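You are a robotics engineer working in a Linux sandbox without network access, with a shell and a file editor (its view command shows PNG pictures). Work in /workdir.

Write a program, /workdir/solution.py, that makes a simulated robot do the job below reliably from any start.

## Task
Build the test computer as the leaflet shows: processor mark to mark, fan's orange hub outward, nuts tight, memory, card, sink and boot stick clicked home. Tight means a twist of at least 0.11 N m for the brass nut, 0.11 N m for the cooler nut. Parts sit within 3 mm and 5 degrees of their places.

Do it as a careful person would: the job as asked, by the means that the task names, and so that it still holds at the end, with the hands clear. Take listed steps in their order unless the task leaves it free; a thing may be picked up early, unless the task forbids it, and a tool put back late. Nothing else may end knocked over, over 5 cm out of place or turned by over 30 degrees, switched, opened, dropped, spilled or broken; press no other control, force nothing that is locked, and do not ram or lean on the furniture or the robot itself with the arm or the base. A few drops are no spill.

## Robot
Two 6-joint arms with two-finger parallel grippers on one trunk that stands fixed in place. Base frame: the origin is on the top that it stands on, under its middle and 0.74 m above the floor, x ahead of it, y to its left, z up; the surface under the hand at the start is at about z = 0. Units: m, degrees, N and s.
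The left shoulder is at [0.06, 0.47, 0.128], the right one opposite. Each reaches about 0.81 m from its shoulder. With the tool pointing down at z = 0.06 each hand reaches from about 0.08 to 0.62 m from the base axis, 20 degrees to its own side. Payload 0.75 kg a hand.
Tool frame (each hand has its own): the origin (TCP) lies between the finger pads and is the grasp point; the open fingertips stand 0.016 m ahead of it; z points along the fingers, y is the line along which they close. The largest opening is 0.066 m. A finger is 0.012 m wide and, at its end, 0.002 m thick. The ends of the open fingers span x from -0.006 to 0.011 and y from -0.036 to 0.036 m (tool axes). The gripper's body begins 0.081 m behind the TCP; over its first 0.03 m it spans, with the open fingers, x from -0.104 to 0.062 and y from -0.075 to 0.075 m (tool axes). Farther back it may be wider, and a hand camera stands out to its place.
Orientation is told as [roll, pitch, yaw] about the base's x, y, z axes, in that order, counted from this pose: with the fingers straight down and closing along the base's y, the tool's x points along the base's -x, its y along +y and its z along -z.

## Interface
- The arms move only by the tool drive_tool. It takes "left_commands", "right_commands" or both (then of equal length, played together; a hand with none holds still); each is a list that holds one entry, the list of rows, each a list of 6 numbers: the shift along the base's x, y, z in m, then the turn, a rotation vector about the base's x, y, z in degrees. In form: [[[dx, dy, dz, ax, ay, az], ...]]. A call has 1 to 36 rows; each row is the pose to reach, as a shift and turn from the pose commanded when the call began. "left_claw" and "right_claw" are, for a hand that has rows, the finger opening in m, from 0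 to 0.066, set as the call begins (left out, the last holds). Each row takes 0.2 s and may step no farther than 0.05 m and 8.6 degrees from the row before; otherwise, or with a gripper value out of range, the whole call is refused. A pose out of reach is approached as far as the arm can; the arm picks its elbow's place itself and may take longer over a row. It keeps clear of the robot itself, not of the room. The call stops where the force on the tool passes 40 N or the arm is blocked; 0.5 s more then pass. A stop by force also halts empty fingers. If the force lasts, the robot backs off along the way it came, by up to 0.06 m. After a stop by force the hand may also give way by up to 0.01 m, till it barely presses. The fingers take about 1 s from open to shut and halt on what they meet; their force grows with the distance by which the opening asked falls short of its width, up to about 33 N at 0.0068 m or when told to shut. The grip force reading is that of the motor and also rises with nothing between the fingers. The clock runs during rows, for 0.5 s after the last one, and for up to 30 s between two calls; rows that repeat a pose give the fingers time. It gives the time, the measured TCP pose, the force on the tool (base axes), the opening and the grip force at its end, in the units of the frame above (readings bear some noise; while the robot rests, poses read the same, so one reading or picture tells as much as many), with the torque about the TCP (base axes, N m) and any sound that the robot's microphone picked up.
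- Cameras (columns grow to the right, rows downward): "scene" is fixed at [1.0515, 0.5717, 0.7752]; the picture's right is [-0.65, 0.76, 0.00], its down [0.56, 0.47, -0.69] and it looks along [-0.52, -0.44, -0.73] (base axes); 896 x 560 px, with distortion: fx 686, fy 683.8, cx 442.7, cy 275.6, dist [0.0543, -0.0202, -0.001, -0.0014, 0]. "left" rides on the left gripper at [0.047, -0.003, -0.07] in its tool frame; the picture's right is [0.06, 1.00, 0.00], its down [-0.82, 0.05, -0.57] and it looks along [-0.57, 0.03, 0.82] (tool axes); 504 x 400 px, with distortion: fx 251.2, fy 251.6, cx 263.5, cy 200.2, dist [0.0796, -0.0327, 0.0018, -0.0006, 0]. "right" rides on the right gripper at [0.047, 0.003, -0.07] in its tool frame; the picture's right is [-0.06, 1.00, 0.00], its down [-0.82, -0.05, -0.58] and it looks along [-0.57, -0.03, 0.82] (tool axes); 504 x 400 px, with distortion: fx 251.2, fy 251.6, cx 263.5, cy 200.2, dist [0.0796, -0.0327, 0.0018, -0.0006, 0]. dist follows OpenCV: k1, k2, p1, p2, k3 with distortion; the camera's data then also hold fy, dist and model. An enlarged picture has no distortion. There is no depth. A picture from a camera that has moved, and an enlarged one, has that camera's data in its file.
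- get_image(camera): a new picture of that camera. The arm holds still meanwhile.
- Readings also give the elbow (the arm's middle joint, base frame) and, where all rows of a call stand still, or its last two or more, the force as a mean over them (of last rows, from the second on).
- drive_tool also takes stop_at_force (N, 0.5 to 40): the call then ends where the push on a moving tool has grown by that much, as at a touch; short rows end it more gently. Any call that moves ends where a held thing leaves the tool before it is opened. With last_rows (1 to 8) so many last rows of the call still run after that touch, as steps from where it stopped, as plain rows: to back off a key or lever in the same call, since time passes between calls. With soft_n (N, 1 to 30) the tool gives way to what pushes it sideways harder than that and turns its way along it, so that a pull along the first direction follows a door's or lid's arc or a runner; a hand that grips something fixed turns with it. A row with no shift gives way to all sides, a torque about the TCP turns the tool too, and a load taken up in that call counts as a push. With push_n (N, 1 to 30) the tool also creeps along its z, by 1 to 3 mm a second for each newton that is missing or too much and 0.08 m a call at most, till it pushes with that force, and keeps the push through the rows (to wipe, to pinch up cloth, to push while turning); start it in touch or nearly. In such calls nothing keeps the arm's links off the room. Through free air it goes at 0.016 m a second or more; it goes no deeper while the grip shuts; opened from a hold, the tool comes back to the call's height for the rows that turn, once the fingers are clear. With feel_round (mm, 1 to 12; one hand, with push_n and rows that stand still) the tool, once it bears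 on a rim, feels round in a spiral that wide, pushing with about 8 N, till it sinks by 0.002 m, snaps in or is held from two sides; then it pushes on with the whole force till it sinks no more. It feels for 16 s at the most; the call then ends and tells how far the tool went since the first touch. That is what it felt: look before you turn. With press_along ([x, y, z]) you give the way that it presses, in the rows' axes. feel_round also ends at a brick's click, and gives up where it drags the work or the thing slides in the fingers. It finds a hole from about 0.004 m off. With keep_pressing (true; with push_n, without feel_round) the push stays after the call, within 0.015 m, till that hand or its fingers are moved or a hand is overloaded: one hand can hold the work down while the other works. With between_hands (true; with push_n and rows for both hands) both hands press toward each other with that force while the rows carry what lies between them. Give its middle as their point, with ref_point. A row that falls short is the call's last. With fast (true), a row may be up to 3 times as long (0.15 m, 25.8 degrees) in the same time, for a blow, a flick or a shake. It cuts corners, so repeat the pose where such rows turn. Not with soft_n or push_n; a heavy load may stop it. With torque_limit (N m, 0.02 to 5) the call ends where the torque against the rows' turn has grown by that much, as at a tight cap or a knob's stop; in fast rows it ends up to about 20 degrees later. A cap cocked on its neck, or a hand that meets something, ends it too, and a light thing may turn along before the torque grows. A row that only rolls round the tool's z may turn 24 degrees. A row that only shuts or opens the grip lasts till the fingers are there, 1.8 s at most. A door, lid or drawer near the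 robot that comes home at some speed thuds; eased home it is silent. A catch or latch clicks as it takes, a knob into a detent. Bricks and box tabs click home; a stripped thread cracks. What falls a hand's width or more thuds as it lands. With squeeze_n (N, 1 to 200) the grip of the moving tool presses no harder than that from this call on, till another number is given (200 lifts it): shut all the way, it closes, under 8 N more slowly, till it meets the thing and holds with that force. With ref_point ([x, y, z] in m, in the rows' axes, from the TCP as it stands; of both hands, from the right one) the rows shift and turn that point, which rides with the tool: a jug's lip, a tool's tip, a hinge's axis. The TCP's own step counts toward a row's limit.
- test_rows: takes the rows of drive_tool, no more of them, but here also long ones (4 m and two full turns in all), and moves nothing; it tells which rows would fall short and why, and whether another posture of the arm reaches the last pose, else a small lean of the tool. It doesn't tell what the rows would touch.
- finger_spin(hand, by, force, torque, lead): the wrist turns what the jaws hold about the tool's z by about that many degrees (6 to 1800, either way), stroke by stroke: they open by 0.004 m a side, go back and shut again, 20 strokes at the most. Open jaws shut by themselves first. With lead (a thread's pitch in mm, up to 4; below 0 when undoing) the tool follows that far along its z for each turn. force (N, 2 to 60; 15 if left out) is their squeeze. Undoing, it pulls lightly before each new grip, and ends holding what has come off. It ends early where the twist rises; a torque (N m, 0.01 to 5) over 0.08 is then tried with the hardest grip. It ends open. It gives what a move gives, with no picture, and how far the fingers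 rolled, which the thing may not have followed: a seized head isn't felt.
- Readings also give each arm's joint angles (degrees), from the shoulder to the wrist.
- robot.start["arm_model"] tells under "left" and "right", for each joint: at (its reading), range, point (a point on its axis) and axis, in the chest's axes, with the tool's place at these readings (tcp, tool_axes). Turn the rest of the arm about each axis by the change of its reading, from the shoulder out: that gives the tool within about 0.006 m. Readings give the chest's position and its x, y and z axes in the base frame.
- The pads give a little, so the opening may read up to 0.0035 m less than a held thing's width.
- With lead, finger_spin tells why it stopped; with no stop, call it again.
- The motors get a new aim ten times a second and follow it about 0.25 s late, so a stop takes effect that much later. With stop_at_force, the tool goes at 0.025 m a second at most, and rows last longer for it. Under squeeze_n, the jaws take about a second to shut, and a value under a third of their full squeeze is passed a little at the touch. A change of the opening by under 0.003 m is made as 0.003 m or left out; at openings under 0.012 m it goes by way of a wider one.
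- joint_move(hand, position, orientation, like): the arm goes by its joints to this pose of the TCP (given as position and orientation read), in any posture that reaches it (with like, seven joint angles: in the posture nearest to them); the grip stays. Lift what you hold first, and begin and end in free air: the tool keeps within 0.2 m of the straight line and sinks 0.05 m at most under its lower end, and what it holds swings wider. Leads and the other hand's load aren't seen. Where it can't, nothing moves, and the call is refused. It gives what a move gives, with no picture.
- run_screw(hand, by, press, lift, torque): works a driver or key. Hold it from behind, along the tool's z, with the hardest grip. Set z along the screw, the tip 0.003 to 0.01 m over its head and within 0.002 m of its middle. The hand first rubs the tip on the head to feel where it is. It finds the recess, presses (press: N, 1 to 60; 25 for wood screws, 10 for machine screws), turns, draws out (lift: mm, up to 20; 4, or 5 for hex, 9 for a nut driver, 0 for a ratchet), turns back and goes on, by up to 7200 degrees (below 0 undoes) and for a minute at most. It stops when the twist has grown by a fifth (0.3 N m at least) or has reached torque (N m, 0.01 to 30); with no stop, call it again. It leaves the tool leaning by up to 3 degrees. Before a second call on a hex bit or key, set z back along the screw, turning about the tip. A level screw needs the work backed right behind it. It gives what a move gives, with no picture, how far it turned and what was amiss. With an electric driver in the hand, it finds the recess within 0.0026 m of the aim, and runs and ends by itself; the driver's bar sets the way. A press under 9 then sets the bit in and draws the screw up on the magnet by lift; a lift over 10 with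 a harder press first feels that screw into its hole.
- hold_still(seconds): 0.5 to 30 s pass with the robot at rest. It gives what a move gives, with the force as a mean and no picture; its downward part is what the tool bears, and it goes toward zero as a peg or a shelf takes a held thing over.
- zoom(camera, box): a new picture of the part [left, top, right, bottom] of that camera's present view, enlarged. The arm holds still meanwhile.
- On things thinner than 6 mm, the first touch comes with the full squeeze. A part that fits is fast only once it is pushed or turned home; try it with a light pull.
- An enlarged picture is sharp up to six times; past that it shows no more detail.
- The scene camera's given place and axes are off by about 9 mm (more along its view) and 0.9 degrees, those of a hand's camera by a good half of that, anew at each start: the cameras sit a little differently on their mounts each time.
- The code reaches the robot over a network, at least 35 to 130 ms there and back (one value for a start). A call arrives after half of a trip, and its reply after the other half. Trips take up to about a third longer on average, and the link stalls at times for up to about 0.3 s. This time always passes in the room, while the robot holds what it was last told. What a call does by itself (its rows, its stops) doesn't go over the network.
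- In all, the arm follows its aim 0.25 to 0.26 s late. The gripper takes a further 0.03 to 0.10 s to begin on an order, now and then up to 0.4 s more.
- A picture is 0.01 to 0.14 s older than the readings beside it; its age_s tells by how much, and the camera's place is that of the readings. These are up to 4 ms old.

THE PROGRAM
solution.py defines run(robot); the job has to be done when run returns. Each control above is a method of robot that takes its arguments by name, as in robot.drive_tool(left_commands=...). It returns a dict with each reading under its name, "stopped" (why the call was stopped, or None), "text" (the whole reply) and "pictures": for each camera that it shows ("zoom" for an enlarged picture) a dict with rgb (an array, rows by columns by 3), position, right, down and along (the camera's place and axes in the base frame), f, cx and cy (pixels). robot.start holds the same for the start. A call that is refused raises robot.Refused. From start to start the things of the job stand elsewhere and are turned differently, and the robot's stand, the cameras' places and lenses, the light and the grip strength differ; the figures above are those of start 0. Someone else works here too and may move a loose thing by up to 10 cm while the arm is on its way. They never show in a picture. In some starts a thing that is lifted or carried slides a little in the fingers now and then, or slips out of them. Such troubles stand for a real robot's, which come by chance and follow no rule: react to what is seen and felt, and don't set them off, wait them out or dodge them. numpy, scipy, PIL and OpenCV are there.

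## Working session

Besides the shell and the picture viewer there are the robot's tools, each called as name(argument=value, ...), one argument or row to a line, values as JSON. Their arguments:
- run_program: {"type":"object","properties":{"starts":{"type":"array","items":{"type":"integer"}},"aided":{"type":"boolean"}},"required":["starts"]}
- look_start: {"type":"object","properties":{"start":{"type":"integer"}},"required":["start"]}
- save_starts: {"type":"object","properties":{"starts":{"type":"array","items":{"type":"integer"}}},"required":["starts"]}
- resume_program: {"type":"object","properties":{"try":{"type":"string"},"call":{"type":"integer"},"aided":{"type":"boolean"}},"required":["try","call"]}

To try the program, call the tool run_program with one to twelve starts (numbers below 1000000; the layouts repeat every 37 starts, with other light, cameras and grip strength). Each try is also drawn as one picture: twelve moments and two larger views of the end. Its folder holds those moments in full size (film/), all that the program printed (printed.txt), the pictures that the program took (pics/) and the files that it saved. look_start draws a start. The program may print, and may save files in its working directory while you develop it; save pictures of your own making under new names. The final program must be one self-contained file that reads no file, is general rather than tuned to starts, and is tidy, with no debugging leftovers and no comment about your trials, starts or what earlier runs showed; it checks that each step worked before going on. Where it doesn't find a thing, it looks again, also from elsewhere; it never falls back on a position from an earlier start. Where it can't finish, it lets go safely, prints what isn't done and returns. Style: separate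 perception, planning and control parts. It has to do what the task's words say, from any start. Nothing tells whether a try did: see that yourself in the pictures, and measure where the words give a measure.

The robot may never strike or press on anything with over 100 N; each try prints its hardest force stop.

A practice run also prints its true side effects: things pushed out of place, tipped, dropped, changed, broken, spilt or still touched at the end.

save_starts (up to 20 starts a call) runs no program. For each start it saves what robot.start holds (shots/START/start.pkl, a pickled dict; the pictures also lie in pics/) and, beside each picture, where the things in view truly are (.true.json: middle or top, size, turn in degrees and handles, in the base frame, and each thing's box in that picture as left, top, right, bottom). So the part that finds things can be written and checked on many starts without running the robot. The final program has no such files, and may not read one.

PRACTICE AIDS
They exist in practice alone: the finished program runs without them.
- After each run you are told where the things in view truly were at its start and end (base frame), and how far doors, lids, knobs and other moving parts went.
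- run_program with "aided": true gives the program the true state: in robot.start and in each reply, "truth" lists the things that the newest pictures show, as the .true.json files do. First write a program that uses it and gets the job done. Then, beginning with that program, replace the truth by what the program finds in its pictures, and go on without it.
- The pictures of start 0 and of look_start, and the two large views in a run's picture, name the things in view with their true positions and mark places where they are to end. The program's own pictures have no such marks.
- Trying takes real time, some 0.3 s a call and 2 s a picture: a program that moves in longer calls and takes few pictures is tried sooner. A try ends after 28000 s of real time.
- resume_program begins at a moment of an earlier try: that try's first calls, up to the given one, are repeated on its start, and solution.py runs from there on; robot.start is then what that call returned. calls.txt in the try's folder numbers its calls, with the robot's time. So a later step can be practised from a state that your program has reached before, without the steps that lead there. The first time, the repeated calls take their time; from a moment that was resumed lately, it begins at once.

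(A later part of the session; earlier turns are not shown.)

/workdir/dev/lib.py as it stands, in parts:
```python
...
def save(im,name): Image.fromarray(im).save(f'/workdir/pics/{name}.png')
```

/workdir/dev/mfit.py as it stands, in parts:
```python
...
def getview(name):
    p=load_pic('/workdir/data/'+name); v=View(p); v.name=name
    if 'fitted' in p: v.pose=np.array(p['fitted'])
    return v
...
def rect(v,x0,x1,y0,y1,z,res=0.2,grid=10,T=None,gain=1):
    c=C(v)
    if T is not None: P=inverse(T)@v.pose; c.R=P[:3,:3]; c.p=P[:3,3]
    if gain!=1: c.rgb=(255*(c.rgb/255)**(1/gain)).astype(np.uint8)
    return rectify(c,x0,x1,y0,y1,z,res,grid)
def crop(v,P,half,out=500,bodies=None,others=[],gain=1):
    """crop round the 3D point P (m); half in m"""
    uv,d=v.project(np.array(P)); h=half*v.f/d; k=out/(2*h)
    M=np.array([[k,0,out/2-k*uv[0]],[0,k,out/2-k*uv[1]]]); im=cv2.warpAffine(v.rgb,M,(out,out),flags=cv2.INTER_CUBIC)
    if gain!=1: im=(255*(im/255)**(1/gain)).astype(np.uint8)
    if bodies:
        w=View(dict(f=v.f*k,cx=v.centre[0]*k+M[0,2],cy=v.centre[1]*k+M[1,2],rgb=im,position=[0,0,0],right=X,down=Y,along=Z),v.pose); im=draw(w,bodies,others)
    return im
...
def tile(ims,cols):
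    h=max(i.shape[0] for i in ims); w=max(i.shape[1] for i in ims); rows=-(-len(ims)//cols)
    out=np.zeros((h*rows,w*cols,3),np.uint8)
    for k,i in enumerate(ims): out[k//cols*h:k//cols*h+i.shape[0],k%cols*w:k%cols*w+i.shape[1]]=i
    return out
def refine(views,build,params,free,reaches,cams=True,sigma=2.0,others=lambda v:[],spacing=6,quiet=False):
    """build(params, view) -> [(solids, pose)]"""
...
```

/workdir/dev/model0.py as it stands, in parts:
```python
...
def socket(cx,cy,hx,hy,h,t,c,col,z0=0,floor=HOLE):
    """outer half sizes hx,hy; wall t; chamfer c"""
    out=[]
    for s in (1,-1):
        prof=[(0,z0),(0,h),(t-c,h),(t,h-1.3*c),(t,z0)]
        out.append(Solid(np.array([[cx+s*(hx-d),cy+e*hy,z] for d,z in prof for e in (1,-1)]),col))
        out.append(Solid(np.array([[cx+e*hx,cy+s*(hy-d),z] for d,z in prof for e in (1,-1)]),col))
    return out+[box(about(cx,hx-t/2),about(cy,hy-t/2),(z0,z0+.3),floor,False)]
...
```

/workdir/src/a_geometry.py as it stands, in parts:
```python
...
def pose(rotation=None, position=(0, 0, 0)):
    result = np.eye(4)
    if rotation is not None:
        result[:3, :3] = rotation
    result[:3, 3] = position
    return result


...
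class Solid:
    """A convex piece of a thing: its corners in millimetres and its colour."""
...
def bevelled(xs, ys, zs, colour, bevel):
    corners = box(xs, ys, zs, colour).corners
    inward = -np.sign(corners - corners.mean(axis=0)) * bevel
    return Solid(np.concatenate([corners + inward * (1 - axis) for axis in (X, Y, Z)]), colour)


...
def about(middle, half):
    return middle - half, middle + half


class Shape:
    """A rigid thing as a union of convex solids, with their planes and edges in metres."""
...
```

```bash
cd /workdir; cat dev/kin.py dev/lib.py dev/mfit.py dev/model0.py; cat data/board.json
```

```text
import numpy as np
from scipy.spatial.transform import Rotation as Rot
def rx(a): c,s=np.cos(a),np.sin(a); return np.array([[1,0,0],[0,c,-s],[0,s,c]])
def ry(a): c,s=np.cos(a),np.sin(a); return np.array([[c,0,s],[0,1,0],[-s,0,c]])
def rz(a): c,s=np.cos(a),np.sin(a); return np.array([[c,-s,0],[s,c,0],[0,0,1]])
DOWN=np.diag([-1.,1,-1])
SIDE={'left':1,'right':-1}
def pose(R,p):
    T=np.eye(4); T[:3,:3]=R; T[:3,3]=p; return T
def read_pose(r,h): return pose(Rot.from_euler('xyz',r[h+'_orientation'],degrees=True).as_matrix()@DOWN,r[h+'_position'])
def read_q(r,h):
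    q=np.radians(np.delete(r[h+'_joint angles'],2)); q[[0,3,5]]*=-SIDE[h]; return q
def rpy(T): return Rot.from_matrix(T[:3,:3]@DOWN).as_euler('xyz',degrees=True)
UP=np.array([0.05955,0,0.3]); FORE=0.3; TOOL=0.1997; SZ=0.128
def fk(h,q,UP=UP,FORE=FORE,TOOL=TOOL,S=None):
    S=np.array([0.06,0.47*SIDE[h],SZ]) if S is None else S
    A=rz(q[0]); e=S+A@ry(q[1])@UP; B=A@ry(q[1]+q[2]); w=e+B[:,2]*FORE
    R=B@rz(q[3])@ry(q[4])@rz(q[5]); return pose(R,w+R[:,2]*TOOL)
def ik(h,T):
    w=T[:3,3]-T[:3,2]*TOOL-[0.06,0.47*SIDE[h],SZ]
    a=np.arctan2(w[1],w[0]); r=np.hypot(w[0],w[1]); d=np.linalg.norm(w); L=np.linalg.norm(UP); off=np.arctan2(UP[0],UP[2])
    c=(d*d-L*L-FORE**2)/(2*L*FORE)
    if abs(c)>1: return None
    b=np.arccos(c); s=np.arctan2(r,w[2])-np.arctan2(FORE*np.sin(b),L+FORE*c)
    M=(rz(a)@ry(s+b)).T@T[:3,:3]
    return np.array([a,s-off,b+off,np.arctan2(M[1,2],M[0,2]),np.arccos(np.clip(M[2,2],-1,1)),np.arctan2(M[2,1],-M[2,0])])
import json, pickle, numpy as np, cv2
from PIL import Image
from scipy.spatial.transform import Rotation as Rot
def load_pic(path):
    d=json.load(open(path+'.json')); d['rgb']=np.array(Image.open(path+'.png').convert('RGB')); return d
class Cam:
    def __init__(s,p):
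        s.rgb=p.get('rgb'); s.f=p['f']; s.fy=p.get('fy',p['f']); s.cx=p['cx']; s.cy=p['cy']
        s.dist=np.array(p.get('dist',[0]*5),float)
        R=np.array([p['right'],p['down'],p['along']],float).T
        u,_,vt=np.linalg.svd(R); s.R=u@vt; s.p=np.array(p['position'],float)
        s.K=np.array([[s.f,0,s.cx],[0,s.fy,s.cy],[0,0,1]])
    def proj(s,P):
        Q=(np.asarray(P,float).reshape(-1,3)-s.p)@s.R
        return cv2.projectPoints(Q,np.zeros(3),np.zeros(3),s.K,s.dist)[0].reshape(-1,2)
    def ray(s,uv):
        n=cv2.undistortPoints(np.asarray(uv,float).reshape(-1,1,2),s.K,s.dist).reshape(-1,2)
        return np.c_[n,np.ones(len(n))]@s.R.T
    def back(s,uv,z):
        d=s.ray(uv); return s.p+d*((z-s.p[2])/d[:,2])[:,None]
def rectify(c,x0,x1,y0,y1,z,res=0.2,grid=10):
    """top view in mm at height z: columns = y, rows = x"""
    ys=np.arange(y0,y1,res); xs=np.arange(x0,x1,res)
    P=np.stack(list(np.meshgrid(xs,ys,indexing='ij'))+[np.full((len(xs),len(ys)),z)],-1)/1000
    Q=(P.reshape(-1,3)-c.p)@c.R; uv=(Q[:,:2]/Q[:,2:]*[c.f,c.fy]+[c.cx,c.cy]).reshape(len(xs),len(ys),2).astype(np.float32)
    im=cv2.remap(c.rgb,uv[...,0],uv[...,1],cv2.INTER_CUBIC)
    if grid:
        for y in np.arange(np.ceil(y0/grid)*grid,y1,grid):
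            u=int(round((y-y0)/res)); cv2.putText(im,f'{y:g}',(u-12,12),0,0.38,(255,255,0),1)
            for x in np.arange(np.ceil(x0/grid)*grid,x1,grid):
                v=int(round((x-x0)/res)); cv2.drawMarker(im,(u,v),(255,0,255),0,5)
        for x in np.arange(np.ceil(x0/grid)*grid,x1,grid):
            cv2.putText(im,f'{x:g}',(0,int(round((x-x0)/res))+4),0,0.38,(255,255,0),1)
    return im
def save(im,name): Image.fromarray(im).save(f'/workdir/pics/{name}.png')
"""dev: joint refinement of camera poses and model parameters on edges"""
import sys,json; sys.path.insert(0,'/workdir/dev')
import numpy as np, cv2
from PIL import Image
for f in ('a_geometry','c_vision'): exec(open(f'/workdir/src/{f}.py').read())
from lib import load_pic, rectify, save
np.set_printoptions(precision=2,suppress=True,linewidth=170)
def getview(name):
    p=load_pic('/workdir/data/'+name); v=View(p); v.name=name
    if 'fitted' in p: v.pose=np.array(p['fitted'])
    return v
def putview(v):
    p=json.load(open(f'/workdir/data/{v.name}.json')); p['fitted']=v.pose.tolist(); json.dump(p,open(f'/workdir/data/{v.name}.json','w'))
class C:
    def __init__(s,v): s.rgb=v.rgb; s.f=s.fy=v.f; s.cx,s.cy=v.centre; s.R=v.pose[:3,:3]; s.p=v.pose[:3,3]
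def rect(v,x0,x1,y0,y1,z,res=0.2,grid=10,T=None,gain=1):
    c=C(v)
    if T is not None: P=inverse(T)@v.pose; c.R=P[:3,:3]; c.p=P[:3,3]
    if gain!=1: c.rgb=(255*(c.rgb/255)**(1/gain)).astype(np.uint8)
    return rectify(c,x0,x1,y0,y1,z,res,grid)
def crop(v,P,half,out=500,bodies=None,others=[],gain=1):
    """crop round the 3D point P (m); half in m"""
    uv,d=v.project(np.array(P)); h=half*v.f/d; k=out/(2*h)
    M=np.array([[k,0,out/2-k*uv[0]],[0,k,out/2-k*uv[1]]]); im=cv2.warpAffine(v.rgb,M,(out,out),flags=cv2.INTER_CUBIC)
    if gain!=1: im=(255*(im/255)**(1/gain)).astype(np.uint8)
    if bodies:
        w=View(dict(f=v.f*k,cx=v.centre[0]*k+M[0,2],cy=v.centre[1]*k+M[1,2],rgb=im,position=[0,0,0],right=X,down=Y,along=Z),v.pose); im=draw(w,bodies,others)
    return im
def draw(v,bodies,others=[],col=(255,0,255),im=None,spacing=5):
    im=v.rgb.copy() if im is None else im
    o=outline(v,bodies,others,spacing,limit=20000)
    for p in v.project(o.points)[0]: cv2.circle(im,(int(round(p[0]*16)),int(round(p[1]*16))),8,col,-1,cv2.LINE_AA,4)
    return im
def tile(ims,cols):
    h=max(i.shape[0] for i in ims); w=max(i.shape[1] for i in ims); rows=-(-len(ims)//cols)
    out=np.zeros((h*rows,w*cols,3),np.uint8)
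    for k,i in enumerate(ims): out[k//cols*h:k//cols*h+i.shape[0],k%cols*w:k%cols*w+i.shape[1]]=i
    return out
def refine(views,build,params,free,reaches,cams=True,sigma=2.0,others=lambda v:[],spacing=6,quiet=False):
    """build(params, view) -> [(solids, pose)]"""
    params=dict(params); free=list(free)
    for reach in reaches:
        n=len(free)+(6*len(views) if cams else 0); H=np.zeros((n,n)); g=np.zeros(n); stats=[]
        H[:len(free),:len(free)]+=np.eye(len(free))/sigma**2
        for vi,v in enumerate(views):
            raw=build(params,v)
            if not raw: continue
            bodies=[(Shape(s),T) for s,T in raw]
            o=outline(v,bodies,others(v),spacing,limit=3000)
            if len(o.points)<5: continue
            px,nm,dep=image_normals(v,o.points,o.tangents); blur=1.0 if reach<8 else 2.0 if reach<25 else 4.0
            off,st=nearby_edges(v,px,nm,o.steps,int(reach/max(1,blur*.75))+1,blur)
            st=st/(st+0.12)*(st>0.025); sc=st*np.exp(-0.5*(off/(reach*.5))**2); k=sc.argmax(1); i=np.arange(len(k)); r=off[i,k]; w=st[i,k]/(1+(r/(reach*.3))**2)/4
            rows=motion_rows(v,o.points,nm,np.zeros(3)); J=np.zeros((len(r),n))
            # barycentric weights of each point on its solid's corners
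            ia=np.zeros((len(r),2),int); fr=np.zeros(len(r)); base=0; allc=[]
            for bi,(sh,T) in enumerate(bodies):
                cs=np.concatenate([s.corners for s in sh.solids])*MM; own=np.concatenate([[j]*len(s.corners) for j,s in enumerate(sh.solids)])
                for e in np.unique(o.edge[o.body==bi]):
                    m=(o.body==bi)&(o.edge==e); cand=np.flatnonzero(own==sh.edge_owner[e]); a,b=sh.edge_ends[e]
                    ia[m]=[base+cand[np.abs(cs[cand]-q).sum(1).argmin()] for q in (a,b)]
                    fr[m]=(carry(inverse(T),o.points[m])-a)@(b-a)/((b-a)@(b-a))
                base+=len(cs)
            cor=lambda raw:np.concatenate([carry(T,np.concatenate([s.corners for s in ss])*MM) for ss,T in raw]); c0=cor(raw)
            for j,name in enumerate(free):
                d=(cor(build({**params,name:params[name]+0.01},v))-c0)/0.01
                J[:,j]=((d[ia[:,0]]*(1-fr)[:,None]+d[ia[:,1]]*fr[:,None])*rows[:,:3]).sum(1)
            if cams:
                s=slice(len(free)+6*vi,len(free)+6*vi+6); J[:,s]=rows
            H+=J.T@(J*w[:,None]); g+=J.T@(w*r); stats.append(f'{v.name}:{len(r)}/{np.median(np.abs(r[w>0])):.2f}')
        if cams: H[len(free):,len(free):]+=np.eye(6*len(views))/0.01**2
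        d=np.linalg.solve(H,g)
        for j,name in enumerate(free): params[name]+=d[j]
        if cams:
            for vi,v in enumerate(views):
                e=d[len(free)+6*vi:][:6]; v.pose=inverse(pose(rot(e[3:]),e[:3]))@v.pose
    sd=np.sqrt(np.diag(np.linalg.inv(H)))
    if not quiet: print(' '.join(stats)); print(', '.join(f'{k}={params[k]:.2f}'+(f'(±{sd[j]:.1f})' if sd[j]>.15 else '') for j,k in enumerate(free)))
    return params
# parametrised first models (mm) for fitting
from mfit import *
BLUE=(55,135,195); DBLUE=(75,112,168); WHITE=(225,225,225); BLACK=(45,45,48); HOLE=(12,12,12); STEEL=(190,190,190); YEL=(240,215,85); GOLD=(185,150,60); GREY=(135,135,138)
def mark(pts,z,col): return Solid(np.array([[x,y,zz] for x,y in pts for zz in (z-.05,z+.03)],float),col)
def oval(cx,cy,a,b,z,col): return mark([(cx+a*np.cos(t),cy+b*np.sin(t)) for t in np.arange(20)*np.pi/10],z,col)
def socket(cx,cy,hx,hy,h,t,c,col,z0=0,floor=HOLE):
    """outer half sizes hx,hy; wall t; chamfer c"""
    out=[]
    for s in (1,-1):
        prof=[(0,z0),(0,h),(t-c,h),(t,h-1.3*c),(t,z0)]
        out.append(Solid(np.array([[cx+s*(hx-d),cy+e*hy,z] for d,z in prof for e in (1,-1)]),col))
        out.append(Solid(np.array([[cx+e*hx,cy+s*(hy-d),z] for d,z in prof for e in (1,-1)]),col))
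    return out+[box(about(cx,hx-t/2),about(cy,hy-t/2),(z0,z0+.3),floor,False)]
def corners(cx,cy,hx,hy,lx,ly,t,h,col):
    out=[]
    for a in (1,-1):
        for b in (1,-1):
            out+=[box((cx+a*hx,cx+a*(hx-t)),(cy+b*hy,cy+b*(hy-ly)),(0,h),col),box((cx+a*hx,cx+a*(hx-lx)),(cy+b*hy,cy+b*(hy-t)),(0,h),col)]
    return out
BP=dict(x0=-95.3,x1=95.5,y0=-114.5,y1=114.6,th=1.6,px0=-92,px1=94,py=90,hax=-80,hay=-100,hbx=82,hby=100,hr=2.4,ox0=-81.3,ox1=84.3,oy=83,oa=4.3,ob=3,
 ex=-80,ey=20,ehx=3.8,ehy=47.9,eh=9.5,et=2.7,ec=1.2,wx0=-58.4,wx1=-48,wy0=-64.4,wy1=-30,wh=8,kx=-27.7,ky=0,kp=11,ks=4,kh=5,
 sx=20,sy=0,sb=19,sbh=2.8,sp=16,so=22.1,sl=12,st=2.8,sh=5,cy=52,cr=4.4,ch=16,cs=1.8,csh=25,
 mx=21,my=-104,mp=9,mhx=69.5,mhy=3.6,mh=7.5,mt=2.5,mc=1.2,l0=-52.3,l1=-48.5,l2=90.3,l3=94,lw=3,lh=10,
 ux=83,uy=-46,uhx=4.3,uhy=8.1,uh=10.5,ut=1.8,uc=1,nx=83,ny=-5.3,nhx=4.1,nhy=12.5,nh=10,nt=2.3,nc=1.2,
 qx=79,qy=44.7,qhx=14.6,qhy=20.6,qlx=7,qly=13,qt=2.3,qh=4,qa=10,qb=15,qc=1.2,ix0=-35,ix1=45,iy0=89.7,iy1=114,ih=31,ax=12,ay=82,ar=3.1,ah=8,tx0=44,tx1=60,ty0=-40,ty1=-24)
def board(p):
    globals().update({'_'+k:v for k,v in p.items()})
    s=[box((_x0,_x1),(_y0,_y1),(-_th,0),DBLUE),box((_px0,_px1),(-_py,_py),(-.1,.01),BLUE)]
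    s+=[oval(_hax,_hay,_hr,_hr,0,HOLE),oval(_hbx,_hby,_hr,_hr,0,HOLE)]
    for x,y in ((_ox0,-_oy),(_ox0,_oy),(_ox1,_oy)): s+=[Solid(oval(x,y,5.3,3.8,0,WHITE).corners,WHITE,False),oval(x,y,_oa,_ob,0.02,BLACK)]
    s+=socket(_ex,_ey,_ehx,_ehy,_eh,_et,_ec,WHITE)+[box((_wx0,_wx1),(_wy0,_wy1),(0,_wh),WHITE)]
    s+=[box(about(_kx,_ks),about(_ky+i*_kp,_ks),(0,_kh),(70,70,72)) for i in range(-3,4)]
    s+=[box(about(_sx,_sb),about(_sy,_sb),(0,_sbh),(80,80,82)),box(about(_sx,_sp),about(_sy,_sp),(0,_sbh+.05),GOLD)]+corners(_sx,_sy,_so,_so,_sl,_sl,_st,_sh,BLACK)
    for e in (1,-1): s+=[rod((_sx,e*_cy),_cr,(0,_ch),BLACK),rod((_sx,e*_cy),_cs,(_ch,_csh),STEEL,sides=16)]
    for i in range(4):
        s+=socket(_mx,_my+i*_mp,_mhx,_mhy,_mh,_mt,_mc,BLACK if i%2 else WHITE)
        s+=[box(xs,about(_my+i*_mp,_lw),(0,_lh),WHITE) for xs in ((_l0,_l1),(_l2,_l3))]
    s+=socket(_ux,_uy,_uhx,_uhy,_uh,_ut,_uc,(150,155,170),floor=(30,40,120))+socket(_nx,_ny,_nhx,_nhy,_nh,_nt,_nc,BLACK)
    s+=corners(_qx,_qy,_qhx,_qhy,_qlx,_qly,_qt,_qh,WHITE)+[box(about(_qx,_qa),about(_qy,_qb),(0,_qc),(90,90,92))]
    s+=[box((_ix0,_ix1),(_iy0,_iy1),(0,_ih),(165,165,165))]+[rod((_ax+11*i,_ay),_ar,(0,_ah),STEEL,sides=16) for i in range(-3,4)]
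    s+=[mark([(_tx0,_ty0),(_tx1,_ty0),(_tx1,_ty1)],0,YEL)]
    return s
{"x0": -95.32353523429846, "x1": 95.88358449892971, "y0": -114.70301703883173, "y1": 114.89867455440881, "th": 1.5505312986844242, "px0": -91.88601615586317, "px1": 94.17549392536583, "py": 89.92118617880506, "hax": -79.84919864002707, "hay": -100.05781144059706, "hbx": 82.21498716093647, "hby": 100.01404408972769, "hr": 2.400901857814181, "ox0": -81.23787592772915, "ox1": 84.31655013792977, "oy": 82.82859190280904, "oa": 3.9821065585193405, "ob": 2.837568863671369, "ex": -79.99193163828876, "ey": 19.859443529034632, "ehx": 3.8616886313776804, "ehy": 47.658688970777874, "eh": 9.33853653089847, "et": 2.9101060114984656, "ec": 1.2283217170498435, "wx0": -58.066973436793035, "wx1": -47.995216896891975, "wy0": -64.20274983373129, "wy1": -30.2743693618526, "wh": 8.376871653425725, "kx": -27.91060713156023, "ky": -0.1965144393334304, "kp": 11.006204940880156, "ks": 3.944663814384586, "kh": 4.328949156914752, "sx": 20.12699242782591, "sy": -0.14730270655117886, "sb": 19.047662435607993, "sbh": 2.72539140235011, "sp": 16.02334710176947, "so": 22.25738124965429, "sl": 11.30224893724606, "st": 3.1205438457912162, "sh": 4.727608419363237, "cy": 52.01140092728026, "cr": 4.444267258586822, "ch": 14.915177106721728, "cs": 1.8205179119369972, "csh": 24.762097116698722, "mx": 21.138769938354734, "my": -104.24980818206102, "mp": 9.005105038916815, "mhx": 69.53945564165059, "mhy": 3.5806501230749195, "mh": 7.1590105141754075, "mt": 2.6422650145796798, "mc": 1.1197917742040973, "l0": -51.986238943220705, "l1": -48.3651787648041, "l2": 90.46891655704134, "l3": 94.06737804291336, "lw": 2.9196428650005952, "lh": 11.000845369829634, "ux": 83.02254349400988, "uy": -45.55808526672174, "uhx": 4.31850953506454, "uhy": 8.294303048533004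, "uh": 11.302003501814704, "ut": 1.8119573181992568, "uc": 0.9018179520040217, "nx": 83.13900748240141, "ny": -5.159432321454714, "nhx": 4.116631067968659, "nhy": 12.53035545679361, "nh": 10.118392425249256, "nt": 2.163641168407167, "nc": 0.8673372135154197, "qx": 79.15068984508959, "qy": 44.90113625707055, "qhx": 14.417695819043562, "qhy": 20.424493113802384, "qlx": 6.500333494942062, "qly": 12.522101859456587, "qt": 2.187404262700121, "qh": 4.979283838038524, "qa": 10.043319227315846, "qb": 15.072616473286816, "qc": 1.1494626154886693, "ix0": -34.33248030333853, "ix1": 45.069445910615244, "iy0": 90.16192416711635, "iy1": 113.40187564030566, "ih": 30.977320622971433, "ax": 12.09918410767334, "ay": 81.87933738938719, "ar": 3.2192229997452664, "ah": 7.753550170323547, "tx0": 43.8210401805631, "tx1": 60.20918211777016, "ty0": -40.24759262002402, "ty1": -23.905192659480278}
```

View /workdir/start0/pics/000_scene.png

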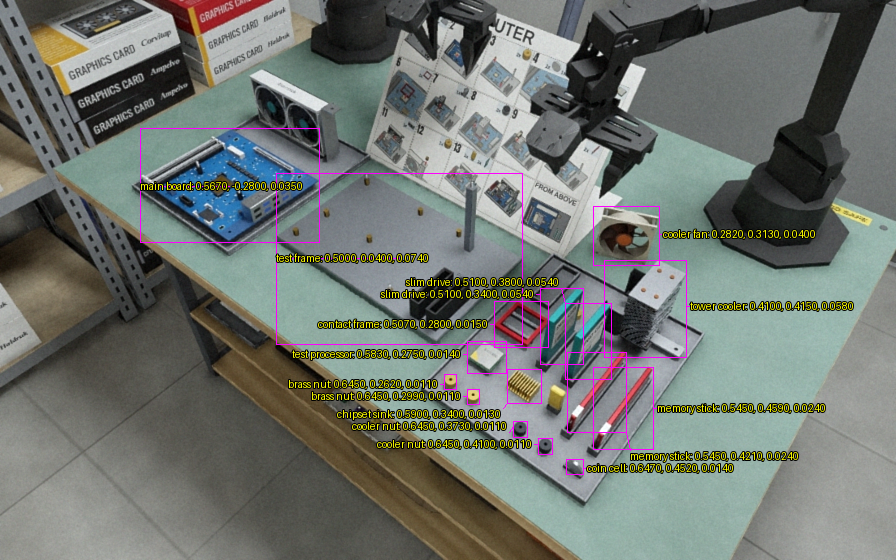

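View /workdir/start0/pics/000_right.png

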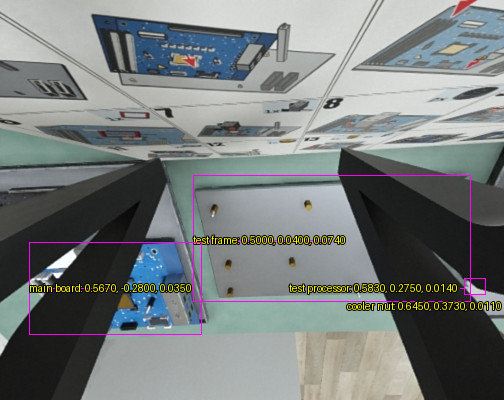

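```bash
cd /workdir; cat solution.py; ls runs/006_start7 runs/006_start7/pics | head -60; ls pics | tail -40; cat shots/0/pics/*scene*.true.json | head -80
```

```text
import numpy as np, os, sys, time, pickle
sys.path.insert(0,'/workdir/dev')
from kin import *
from lib import Cam
def run(robot):
    r=robot.drive_tool(left_commands=[[[0,0,0.04*i,0,0,0] for i in range(1,4)]],right_commands=[[[0,0,0.04*i,0,0,0] for i in range(1,4)]])
    robot.joint_move(hand='left',position=[0.25,0.72,0.3],orientation=[0,0,50])
    robot.joint_move(hand='right',position=[0.2,-0.72,0.35],orientation=[0,0,-50])
    r=robot.get_image(camera='scene'); c=Cam(r['pictures']['scene'])
    f=[t for t in r['truth'] if t['name']=='test frame'][0]['centre']
    g=np.array([[f[0]+x,f[1]+y,z] for x in np.arange(-.14,.181,.02) for y in np.arange(-.45,.451,.02) for z in (0.0,0.06)]+[[f[0]+x,f[1]+y,0.13] for x,y in ((-.09,.375),(-.065,.09),(-.11,-.42),(-.11,-.25))])
    uv=c.proj(g); W,H=168,105
    cells=set((int(u//(W-8)),int(v//(H-8))) for u,v in uv if 0<=u<896 and 0<=v<560)
    for i,j in sorted(cells):
        x=min(i*(W-8),896-W); y=min(j*(H-8),560-H)
        robot.zoom(camera='scene',box=[x,y,x+W,y+H])
    print(len(cells))
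runs/006_start7:
calls.txt
film
film.png
pics
printed.txt
solution.py

runs/006_start7/pics:
000_left.json
000_left.png
000_right.json
000_right.png
000_scene.json
000_scene.png
005_scene.json
005_scene.png
006_zoom.json
006_zoom.png
007_zoom.json
007_zoom.png
008_zoom.json
008_zoom.png
009_zoom.json
009_zoom.png
010_zoom.json
010_zoom.png
011_zoom.json
011_zoom.png
012_zoom.json
012_zoom.png
013_zoom.json
013_zoom.png
014_zoom.json
014_zoom.png
015_zoom.json
015_zoom.png
016_zoom.json
016_zoom.png
017_zoom.json
017_zoom.png
018_zoom.json
018_zoom.png
019_zoom.json
019_zoom.png
020_zoom.json
020_zoom.png
021_zoom.json
021_zoom.png
022_zoom.json
022_zoom.png
layouts0.png
layouts1.png
r7.png
t.png
t2.png
{"time_s": 0.0, "things": [{"name": "test frame", "centre": [0.5, 0.04, 0.074], "size": [0.33, 0.21, 0.147], "yaw": 90.0, "tilt": 0, "foot_top_z": [0.0, 0.147], "box": [276, 173, 522, 344]}, {"name": "main board", "centre": [0.567, -0.28, 0.035], "size": [0.229, 0.191, 0.033], "yaw": 90.0, "tilt": 0, "foot_top_z": [0.018, 0.051], "box": [140, 128, 319, 242]}, {"name": "coin cell", "centre": [0.647, 0.452, 0.014], "size": [0.02, 0.003, 0.02], "yaw": 90.0, "tilt": 0, "foot_top_z": [0.004, 0.024], "box": [566, 459, 583, 474]}, {"name": "test processor", "centre": [0.583, 0.275, 0.014], "size": [0.038, 0.038, 0.005], "yaw": 90.0, "tilt": 0, "foot_top_z": [0.012, 0.017], "box": [467, 341, 506, 373]}, {"name": "contact frame", "centre": [0.507, 0.28, 0.015], "size": [0.056, 0.056, 0.007], "yaw": 90.0, "tilt": 0, "foot_top_z": [0.012, 0.019], "box": [494, 301, 548, 347]}, {"name": "tower cooler", "centre": [0.41, 0.415, 0.058], "size": [0.122, 0.087, 0.107], "yaw": 90.0, "tilt": 0, "foot_top_z": [0.004, 0.111], "box": [604, 260, 686, 357]}, {"name": "cooler fan", "centre": [0.282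, 0.313, 0.04], "size": [0.025, 0.08, 0.08], "yaw": -158.0, "tilt": 0, "foot_top_z": [0.0, 0.08], "box": [593, 206, 659, 265]}, {"name": "slim drive", "centre": [0.51, 0.34, 0.054], "size": [0.01, 0.07, 0.1], "yaw": 90.0, "tilt": 0, "foot_top_z": [0.004, 0.104], "box": [540, 288, 583, 364]}, {"name": "slim drive", "centre": [0.51, 0.38, 0.054], "size": [0.01, 0.07, 0.1], "yaw": 90.0, "tilt": 0, "foot_top_z": [0.004, 0.104], "box": [565, 303, 611, 379]}, {"name": "brass nut", "centre": [0.645, 0.262, 0.011], "size": [0.016, 0.016, 0.013], "yaw": 90.0, "tilt": 0, "foot_top_z": [0.004, 0.017], "box": [444, 374, 456, 389]}, {"name": "brass nut", "centre": [0.645, 0.299, 0.011], "size": [0.016, 0.016, 0.013], "yaw": 90.0, "tilt": 0, "foot_top_z": [0.004, 0.017], "box": [467, 389, 479, 404]}, {"name": "chipset sink", "centre": [0.59, 0.34, 0.013], "size": [0.036, 0.024, 0.017], "yaw": 90.0, "tilt": 0, "foot_top_z": [0.004, 0.021], "box": [507, 369, 541, 403]}, {"name": "cooler nut", "centre": [0.645, 0.373, 0.011], "size": [0.016, 0.016, 0.013], "yaw": 90.0, "tilt": 0, "foot_top_z": [0.004, 0.017], "box": [513, 421, 527, 437]}, {"name": "cooler nut", "centre": [0.645, 0.41, 0.011], "size": [0.016, 0.016, 0.013], "yaw": 90.0, "tilt": 0, "foot_top_z": [0.004, 0.017], "box": [538, 438, 552, 454]}, {"name": "memory stick", "centre": [0.545, 0.421, 0.024], "size": [0.007, 0.133, 0.04], "yaw": 90.0, "tilt": 2, "foot_top_z": [0.004, 0.044], "box": [567, 352, 626, 432]}, {"name": "memory stick", "centre": [0.545, 0.459, 0.024], "size": [0.007, 0.133, 0.04], "yaw": 90.0, "tilt": 2, "foot_top_z": [0.004, 0.044], "box": [593, 367, 653, 449]}]}
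```

```bash
cd /workdir/dev; cat > /tmp/a.py <<'E'
from mfit import *
vs=[getview(n) for n in ('m7','m4','m0','m16','m18')]
for v in vs: print(v.name,v.size,v.f,v.pose[:3,3])
save(tile([crop(v,[.06,.13,.02],.075,440,gain=1.8) for v in vs]+[crop(vs[2],[.085,.057,.02],.02,440,gain=1.2)],3),'t')
E
PYTHONPATH=/workdir/dev python /tmp/a.py
```

```text
Traceback (most recent call last):
  File "/tmp/a.py", line 1, in <module>
    from mfit import *
  File "/workdir/dev/mfit.py", line 3, in <module>
    import numpy as np, cv2
ModuleNotFoundError: No module named 'cv2'
```

View /workdir/pics/t.png

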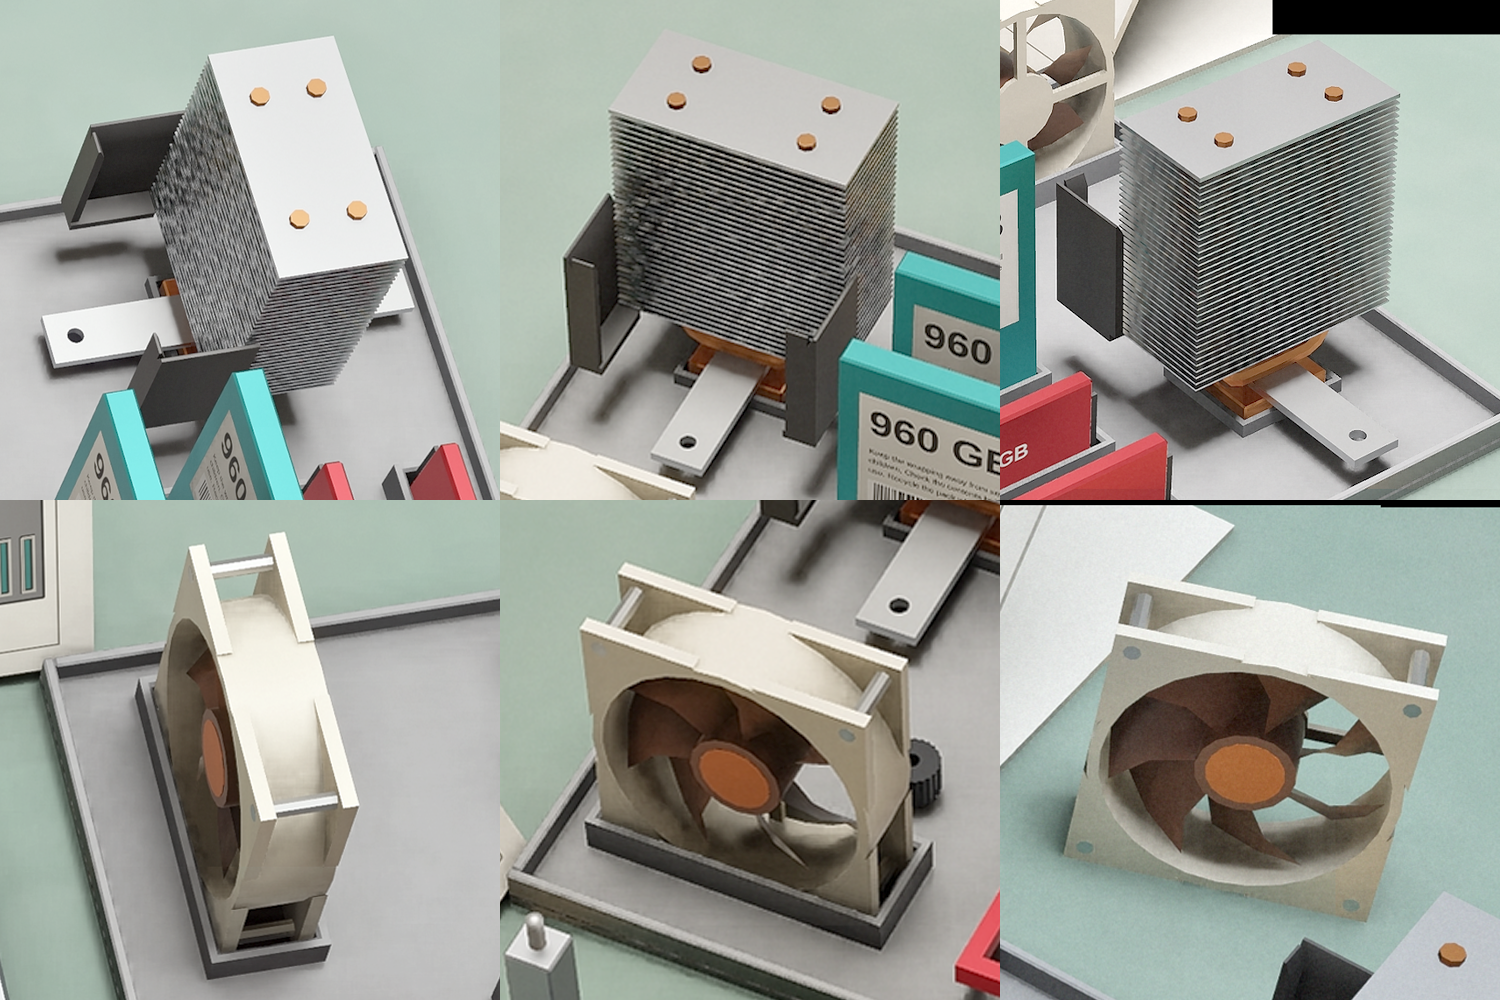

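```bash
cd /workdir/dev; echo $PYTHONPATH; which python; python --version; cat > /workdir/py <<'E'
#!/bin/bash
export PYTHONPATH=/workdir/dev:$PYTHONPATH OMP_NUM_THREADS=1 OPENBLAS_NUM_THREADS=1
exec python "$@"
E
chmod +x /workdir/py; /workdir/py /tmp/a.py; which gcc cc g++ clang; python -c "import numba" 
```

```text
/bin/python
Python 3.13.15
m7 [4282 2123] 4031.8 [ 0.43 -0.03  1.04]
m4 [3432 2112] 3712.0 [0.41 0.13 1.25]
m0 [4278 2987] 3678.2 [0.55 0.53 0.77]
m16 [2596 2471] 2626.1499999999996 [ 0.31 -0.47  0.93]
m18 [3435 2120] 4030.4 [0.51 1.08 0.7 ]which: no gcc in (/usr/local/sbin:/usr/local/bin:/usr/sbin:/usr/bin:/sbin:/bin)
which: no cc in (/usr/local/sbin:/usr/local/bin:/usr/sbin:/usr/bin:/sbin:/bin)
which: no g++ in (/usr/local/sbin:/usr/local/bin:/usr/sbin:/usr/bin:/sbin:/bin)
which: no clang in (/usr/local/sbin:/usr/local/bin:/usr/sbin:/usr/bin:/sbin:/bin)
Traceback (most recent call last):
  File "<string>", line 1, in <module>
    import numba
ModuleNotFoundError: No module named 'numba'
```

View /workdir/pics/t.png

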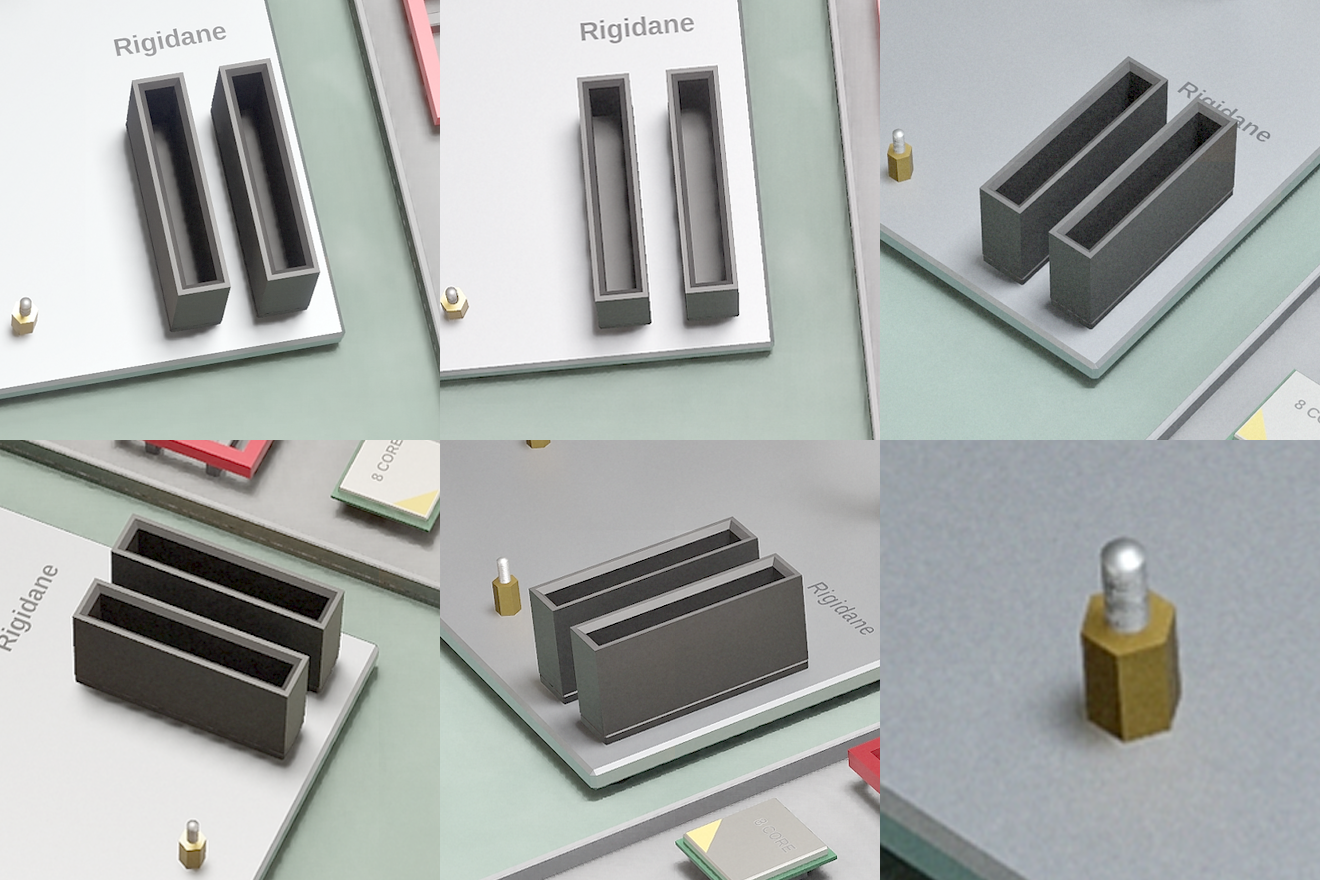

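```bash
cd /workdir/dev; cat > model1.py <<'E'
from model0 import *
def hexrod(c,r,span,col,ph=0):
    a=np.arange(6)*np.pi/3+ph
    return Solid(np.array([[c[0]+r*np.cos(t),c[1]+r*np.sin(t),z] for z in span for t in a]),col)
def stud(c,r,z0,z1,col=STEEL):
    a=(np.arange(12)+.5)*np.pi/6
    return Solid(np.array([[c[0]+r*k*np.cos(t),c[1]+r*k*np.sin(t),z] for k,z in ((1,z0),(1,z1-r),(.85,z1-.48*r),(.45,z1-.1*r)) for t in a]),col)
ALU=(175,177,183); BRASS=(175,140,60); BAY=(65,63,62)
FP=dict(fx=105,fy=165,fz0=4,fz=12,fb=1.4,px=-66,py=89.2,ph=6,pz=138.5,psz=147,ax=-80,ay=-143,bx=82,by=57,hr=4,hz=22,sr=1.8,sz=31,
 c1x=-80,c1y=-24,c2x=-80,c2y=57,c3x=20,c3y=-140,c4x=20,c4y=-44,c5x=82,c5y=-144,dx=58,dy=118,dp=30,dhx=38.5,dhy=8.5,dh=44,dt=3,dc=2)
def frame(p):
    globals().update({'_'+k:v for k,v in p.items()})
    s=[bevelled((-_fx,_fx),(-_fy,_fy),(_fz0,_fz),ALU,_fb),box(about(_px,_ph),about(_py,_ph),(_fz,_pz),ALU),stud((_px,_py),_sr,_pz,_psz)]
    for c in ((_ax,_ay),(_bx,_by)): s+=[hexrod(c,_hr,(_fz,_hz),BRASS,PH),stud(c,_sr,_hz,_sz)]
    for i in range(1,6): s+=[hexrod((p[f'c{i}x'],p[f'c{i}y']),_hr,(_fz,_hz),BRASS,PH)]
    for i in (0,1): s+=socket(_dx,_dy+i*_dp,_dhx,_dhy,_dh,_dt,_dc,BAY,_fz+2,BAY)
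    return s
PH=0
E
cat > /tmp/a.py <<'E'
from model1 import *
vs=[getview(n) for n in ('m7','m4','m0','m16','m18')]
B=[(Shape(frame(FP)),np.eye(4))]
save(tile([crop(v,[.06,.13,.02],.075,440,B,gain=1.3) for v in vs[1:4]]+[rect(vs[1],-110,110,-170,100,22,0.62,20)]+[crop(v,[.085,.057,.02],.02,440,B,gain=1.2) for v in vs[1:3]],3),'t')
E
/workdir/py /tmp/a.py
```

```text
(no output)
```

View /workdir/pics/t.png

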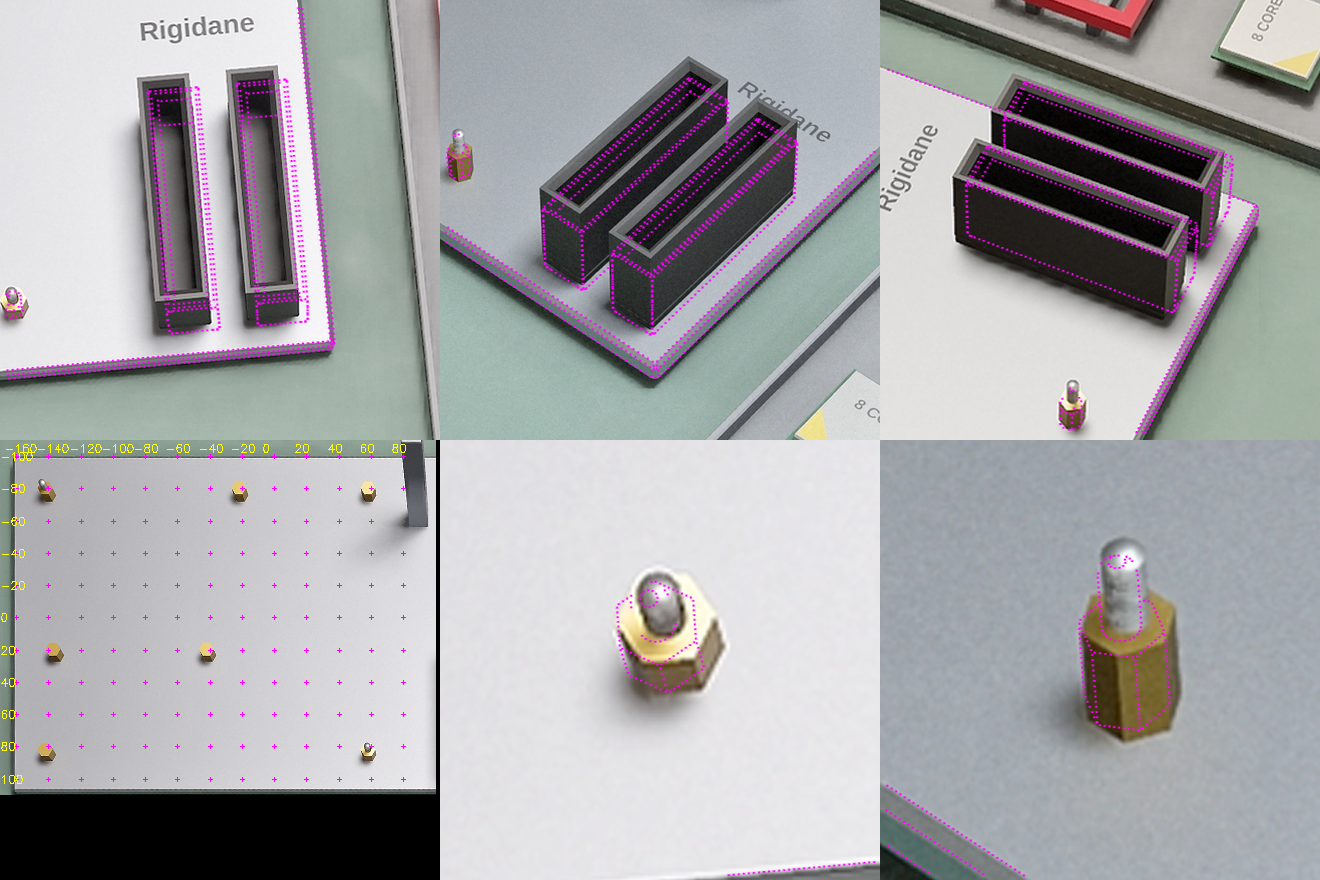

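```bash
cd /workdir/dev; cat > /tmp/a.py <<'E'
import model1
from model1 import *
model1.PH=np.pi/6
vs=[getview(n) for n in ('m7','m4','m0','m16','m18')]
P={**FP,'dx':55,'dy':115,'dh':46,'hr':4.6,'sz':32,'dhx':39,'dhy':8.7,'c1y':-23}
P=refine(vs,lambda p,v:[(frame(p),np.eye(4))],P,[k for k in P if k not in('fz0','fx','fy')],[8,6,4,3,3],cams=False)
P=refine(vs,lambda p,v:[(frame(p),np.eye(4))],P,[k for k in P if k not in('fz0','fx','fy','fz')],[4,3,3],cams=True)
json.dump(P,open('/workdir/data/frame.json','w'))
B=[(Shape(frame(P)),np.eye(4))]
save(tile([crop(v,[.06,.13,.02],.065,440,B,gain=1.3) for v in vs[2:4]]+[crop(v,[.082,.057,.02],.02,440,B,gain=1.2) for v in vs[2:3]]+[crop(v,[-.066,.089,.13],.025,440,B,gain=1.2) for v in (vs[0],vs[2],vs[3])],3),'t')
E
/workdir/py /tmp/a.py
```

```text
m7:2783/0.60 m4:1997/0.37 m0:2350/0.56 m16:1686/0.35 m18:1877/0.39
fz=11.72, fb=1.36, px=-65.95, py=88.95, ph=5.75, pz=137.62(±0.2), psz=146.80(±0.6), ax=-80.04, ay=-142.11, bx=82.11, by=57.99, hr=4.50, hz=23.70, sr=1.89, sz=32.53(±0.4), c1x=-80.01, c1y=-22.05, c2x=-80.01, c2y=58.02, c3x=20.23(±0.2), c3y=-138.11(±0.2), c4x=20.05, c4y=-42.06, c5x=82.10, c5y=-142.08, dx=55.17, dy=115.08, dp=30.07, dhx=39.05, dhy=8.78, dh=46.78, dt=3.12, dc=1.57
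m7:2789/0.27 m4:1991/0.23 m0:2345/0.32 m16:1682/0.24 m18:1886/0.35
fb=1.48, px=-66.08, py=88.91, ph=5.75, pz=137.53(±0.2), psz=146.14(±0.4), ax=-80.01, ay=-141.96, bx=81.96, by=57.99, hr=4.50, hz=23.65, sr=1.86(±0.2), sz=32.66(±0.4), c1x=-79.99, c1y=-21.98, c2x=-79.98, c2y=58.02, c3x=19.96, c3y=-137.01, c4x=19.96, c4y=-42.00, c5x=81.95, c5y=-141.99, dx=55.11, dy=115.17, dp=30.08, dhx=38.98, dhy=8.88, dh=46.97, dt=3.49, dc=1.70
```

View /workdir/pics/t.png

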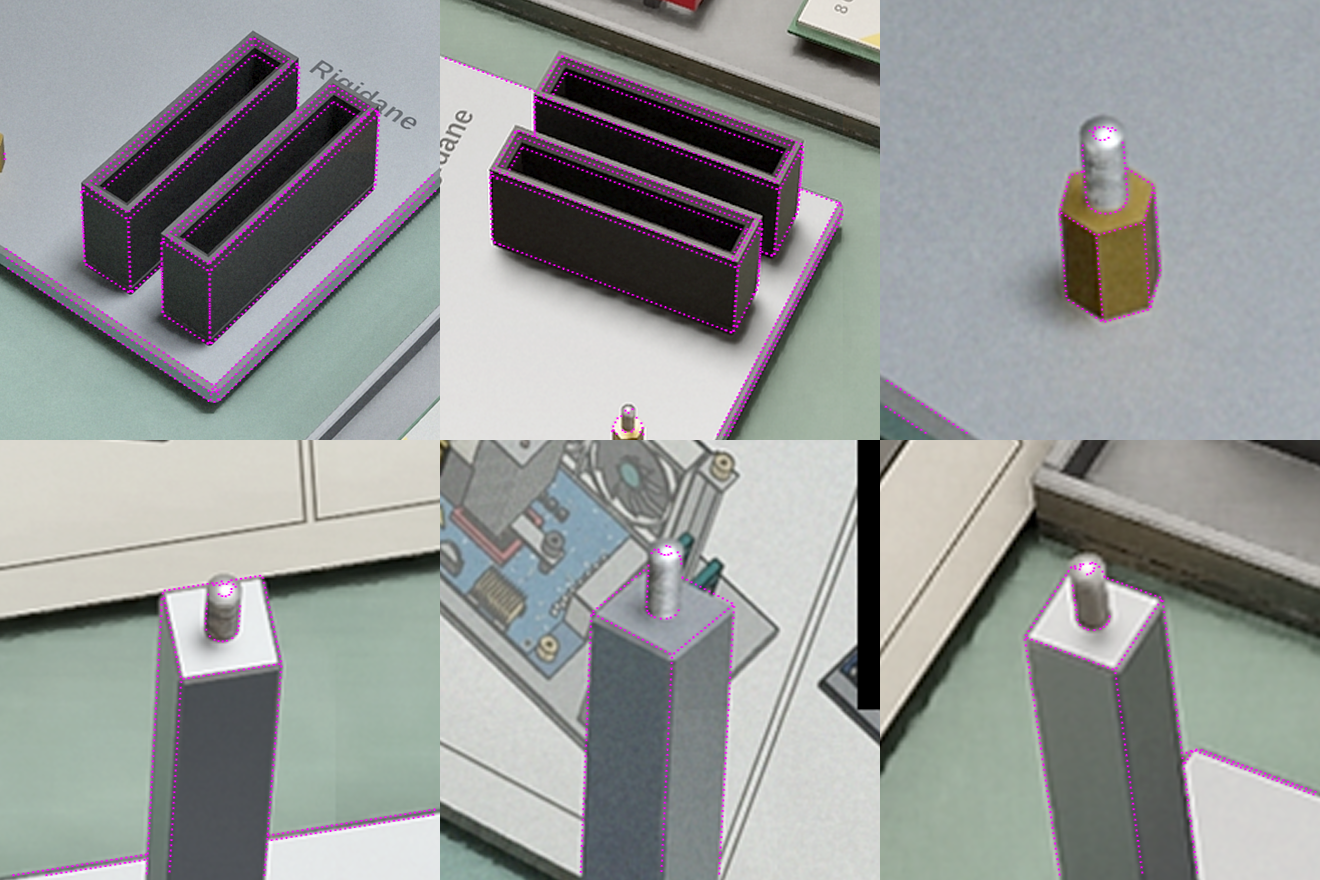

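```bash
cd /workdir/dev; cat > /tmp/a.py <<'E'
from model1 import *
vs=[getview(n) for n in ('m7','m4','m0','m16','m18')]
ims=[]
for P,h in (([.083,.235,.012],.032),([.007,.240,.012],.042),([.09,.3,.012],.03)):
    ims+=[crop(v,P,h,380,gain=1.1) for v in (vs[0],vs[2],vs[3],vs[4])]
save(tile(ims,4),'t')
E
/workdir/py /tmp/a.py
```

```text
(no output)
```

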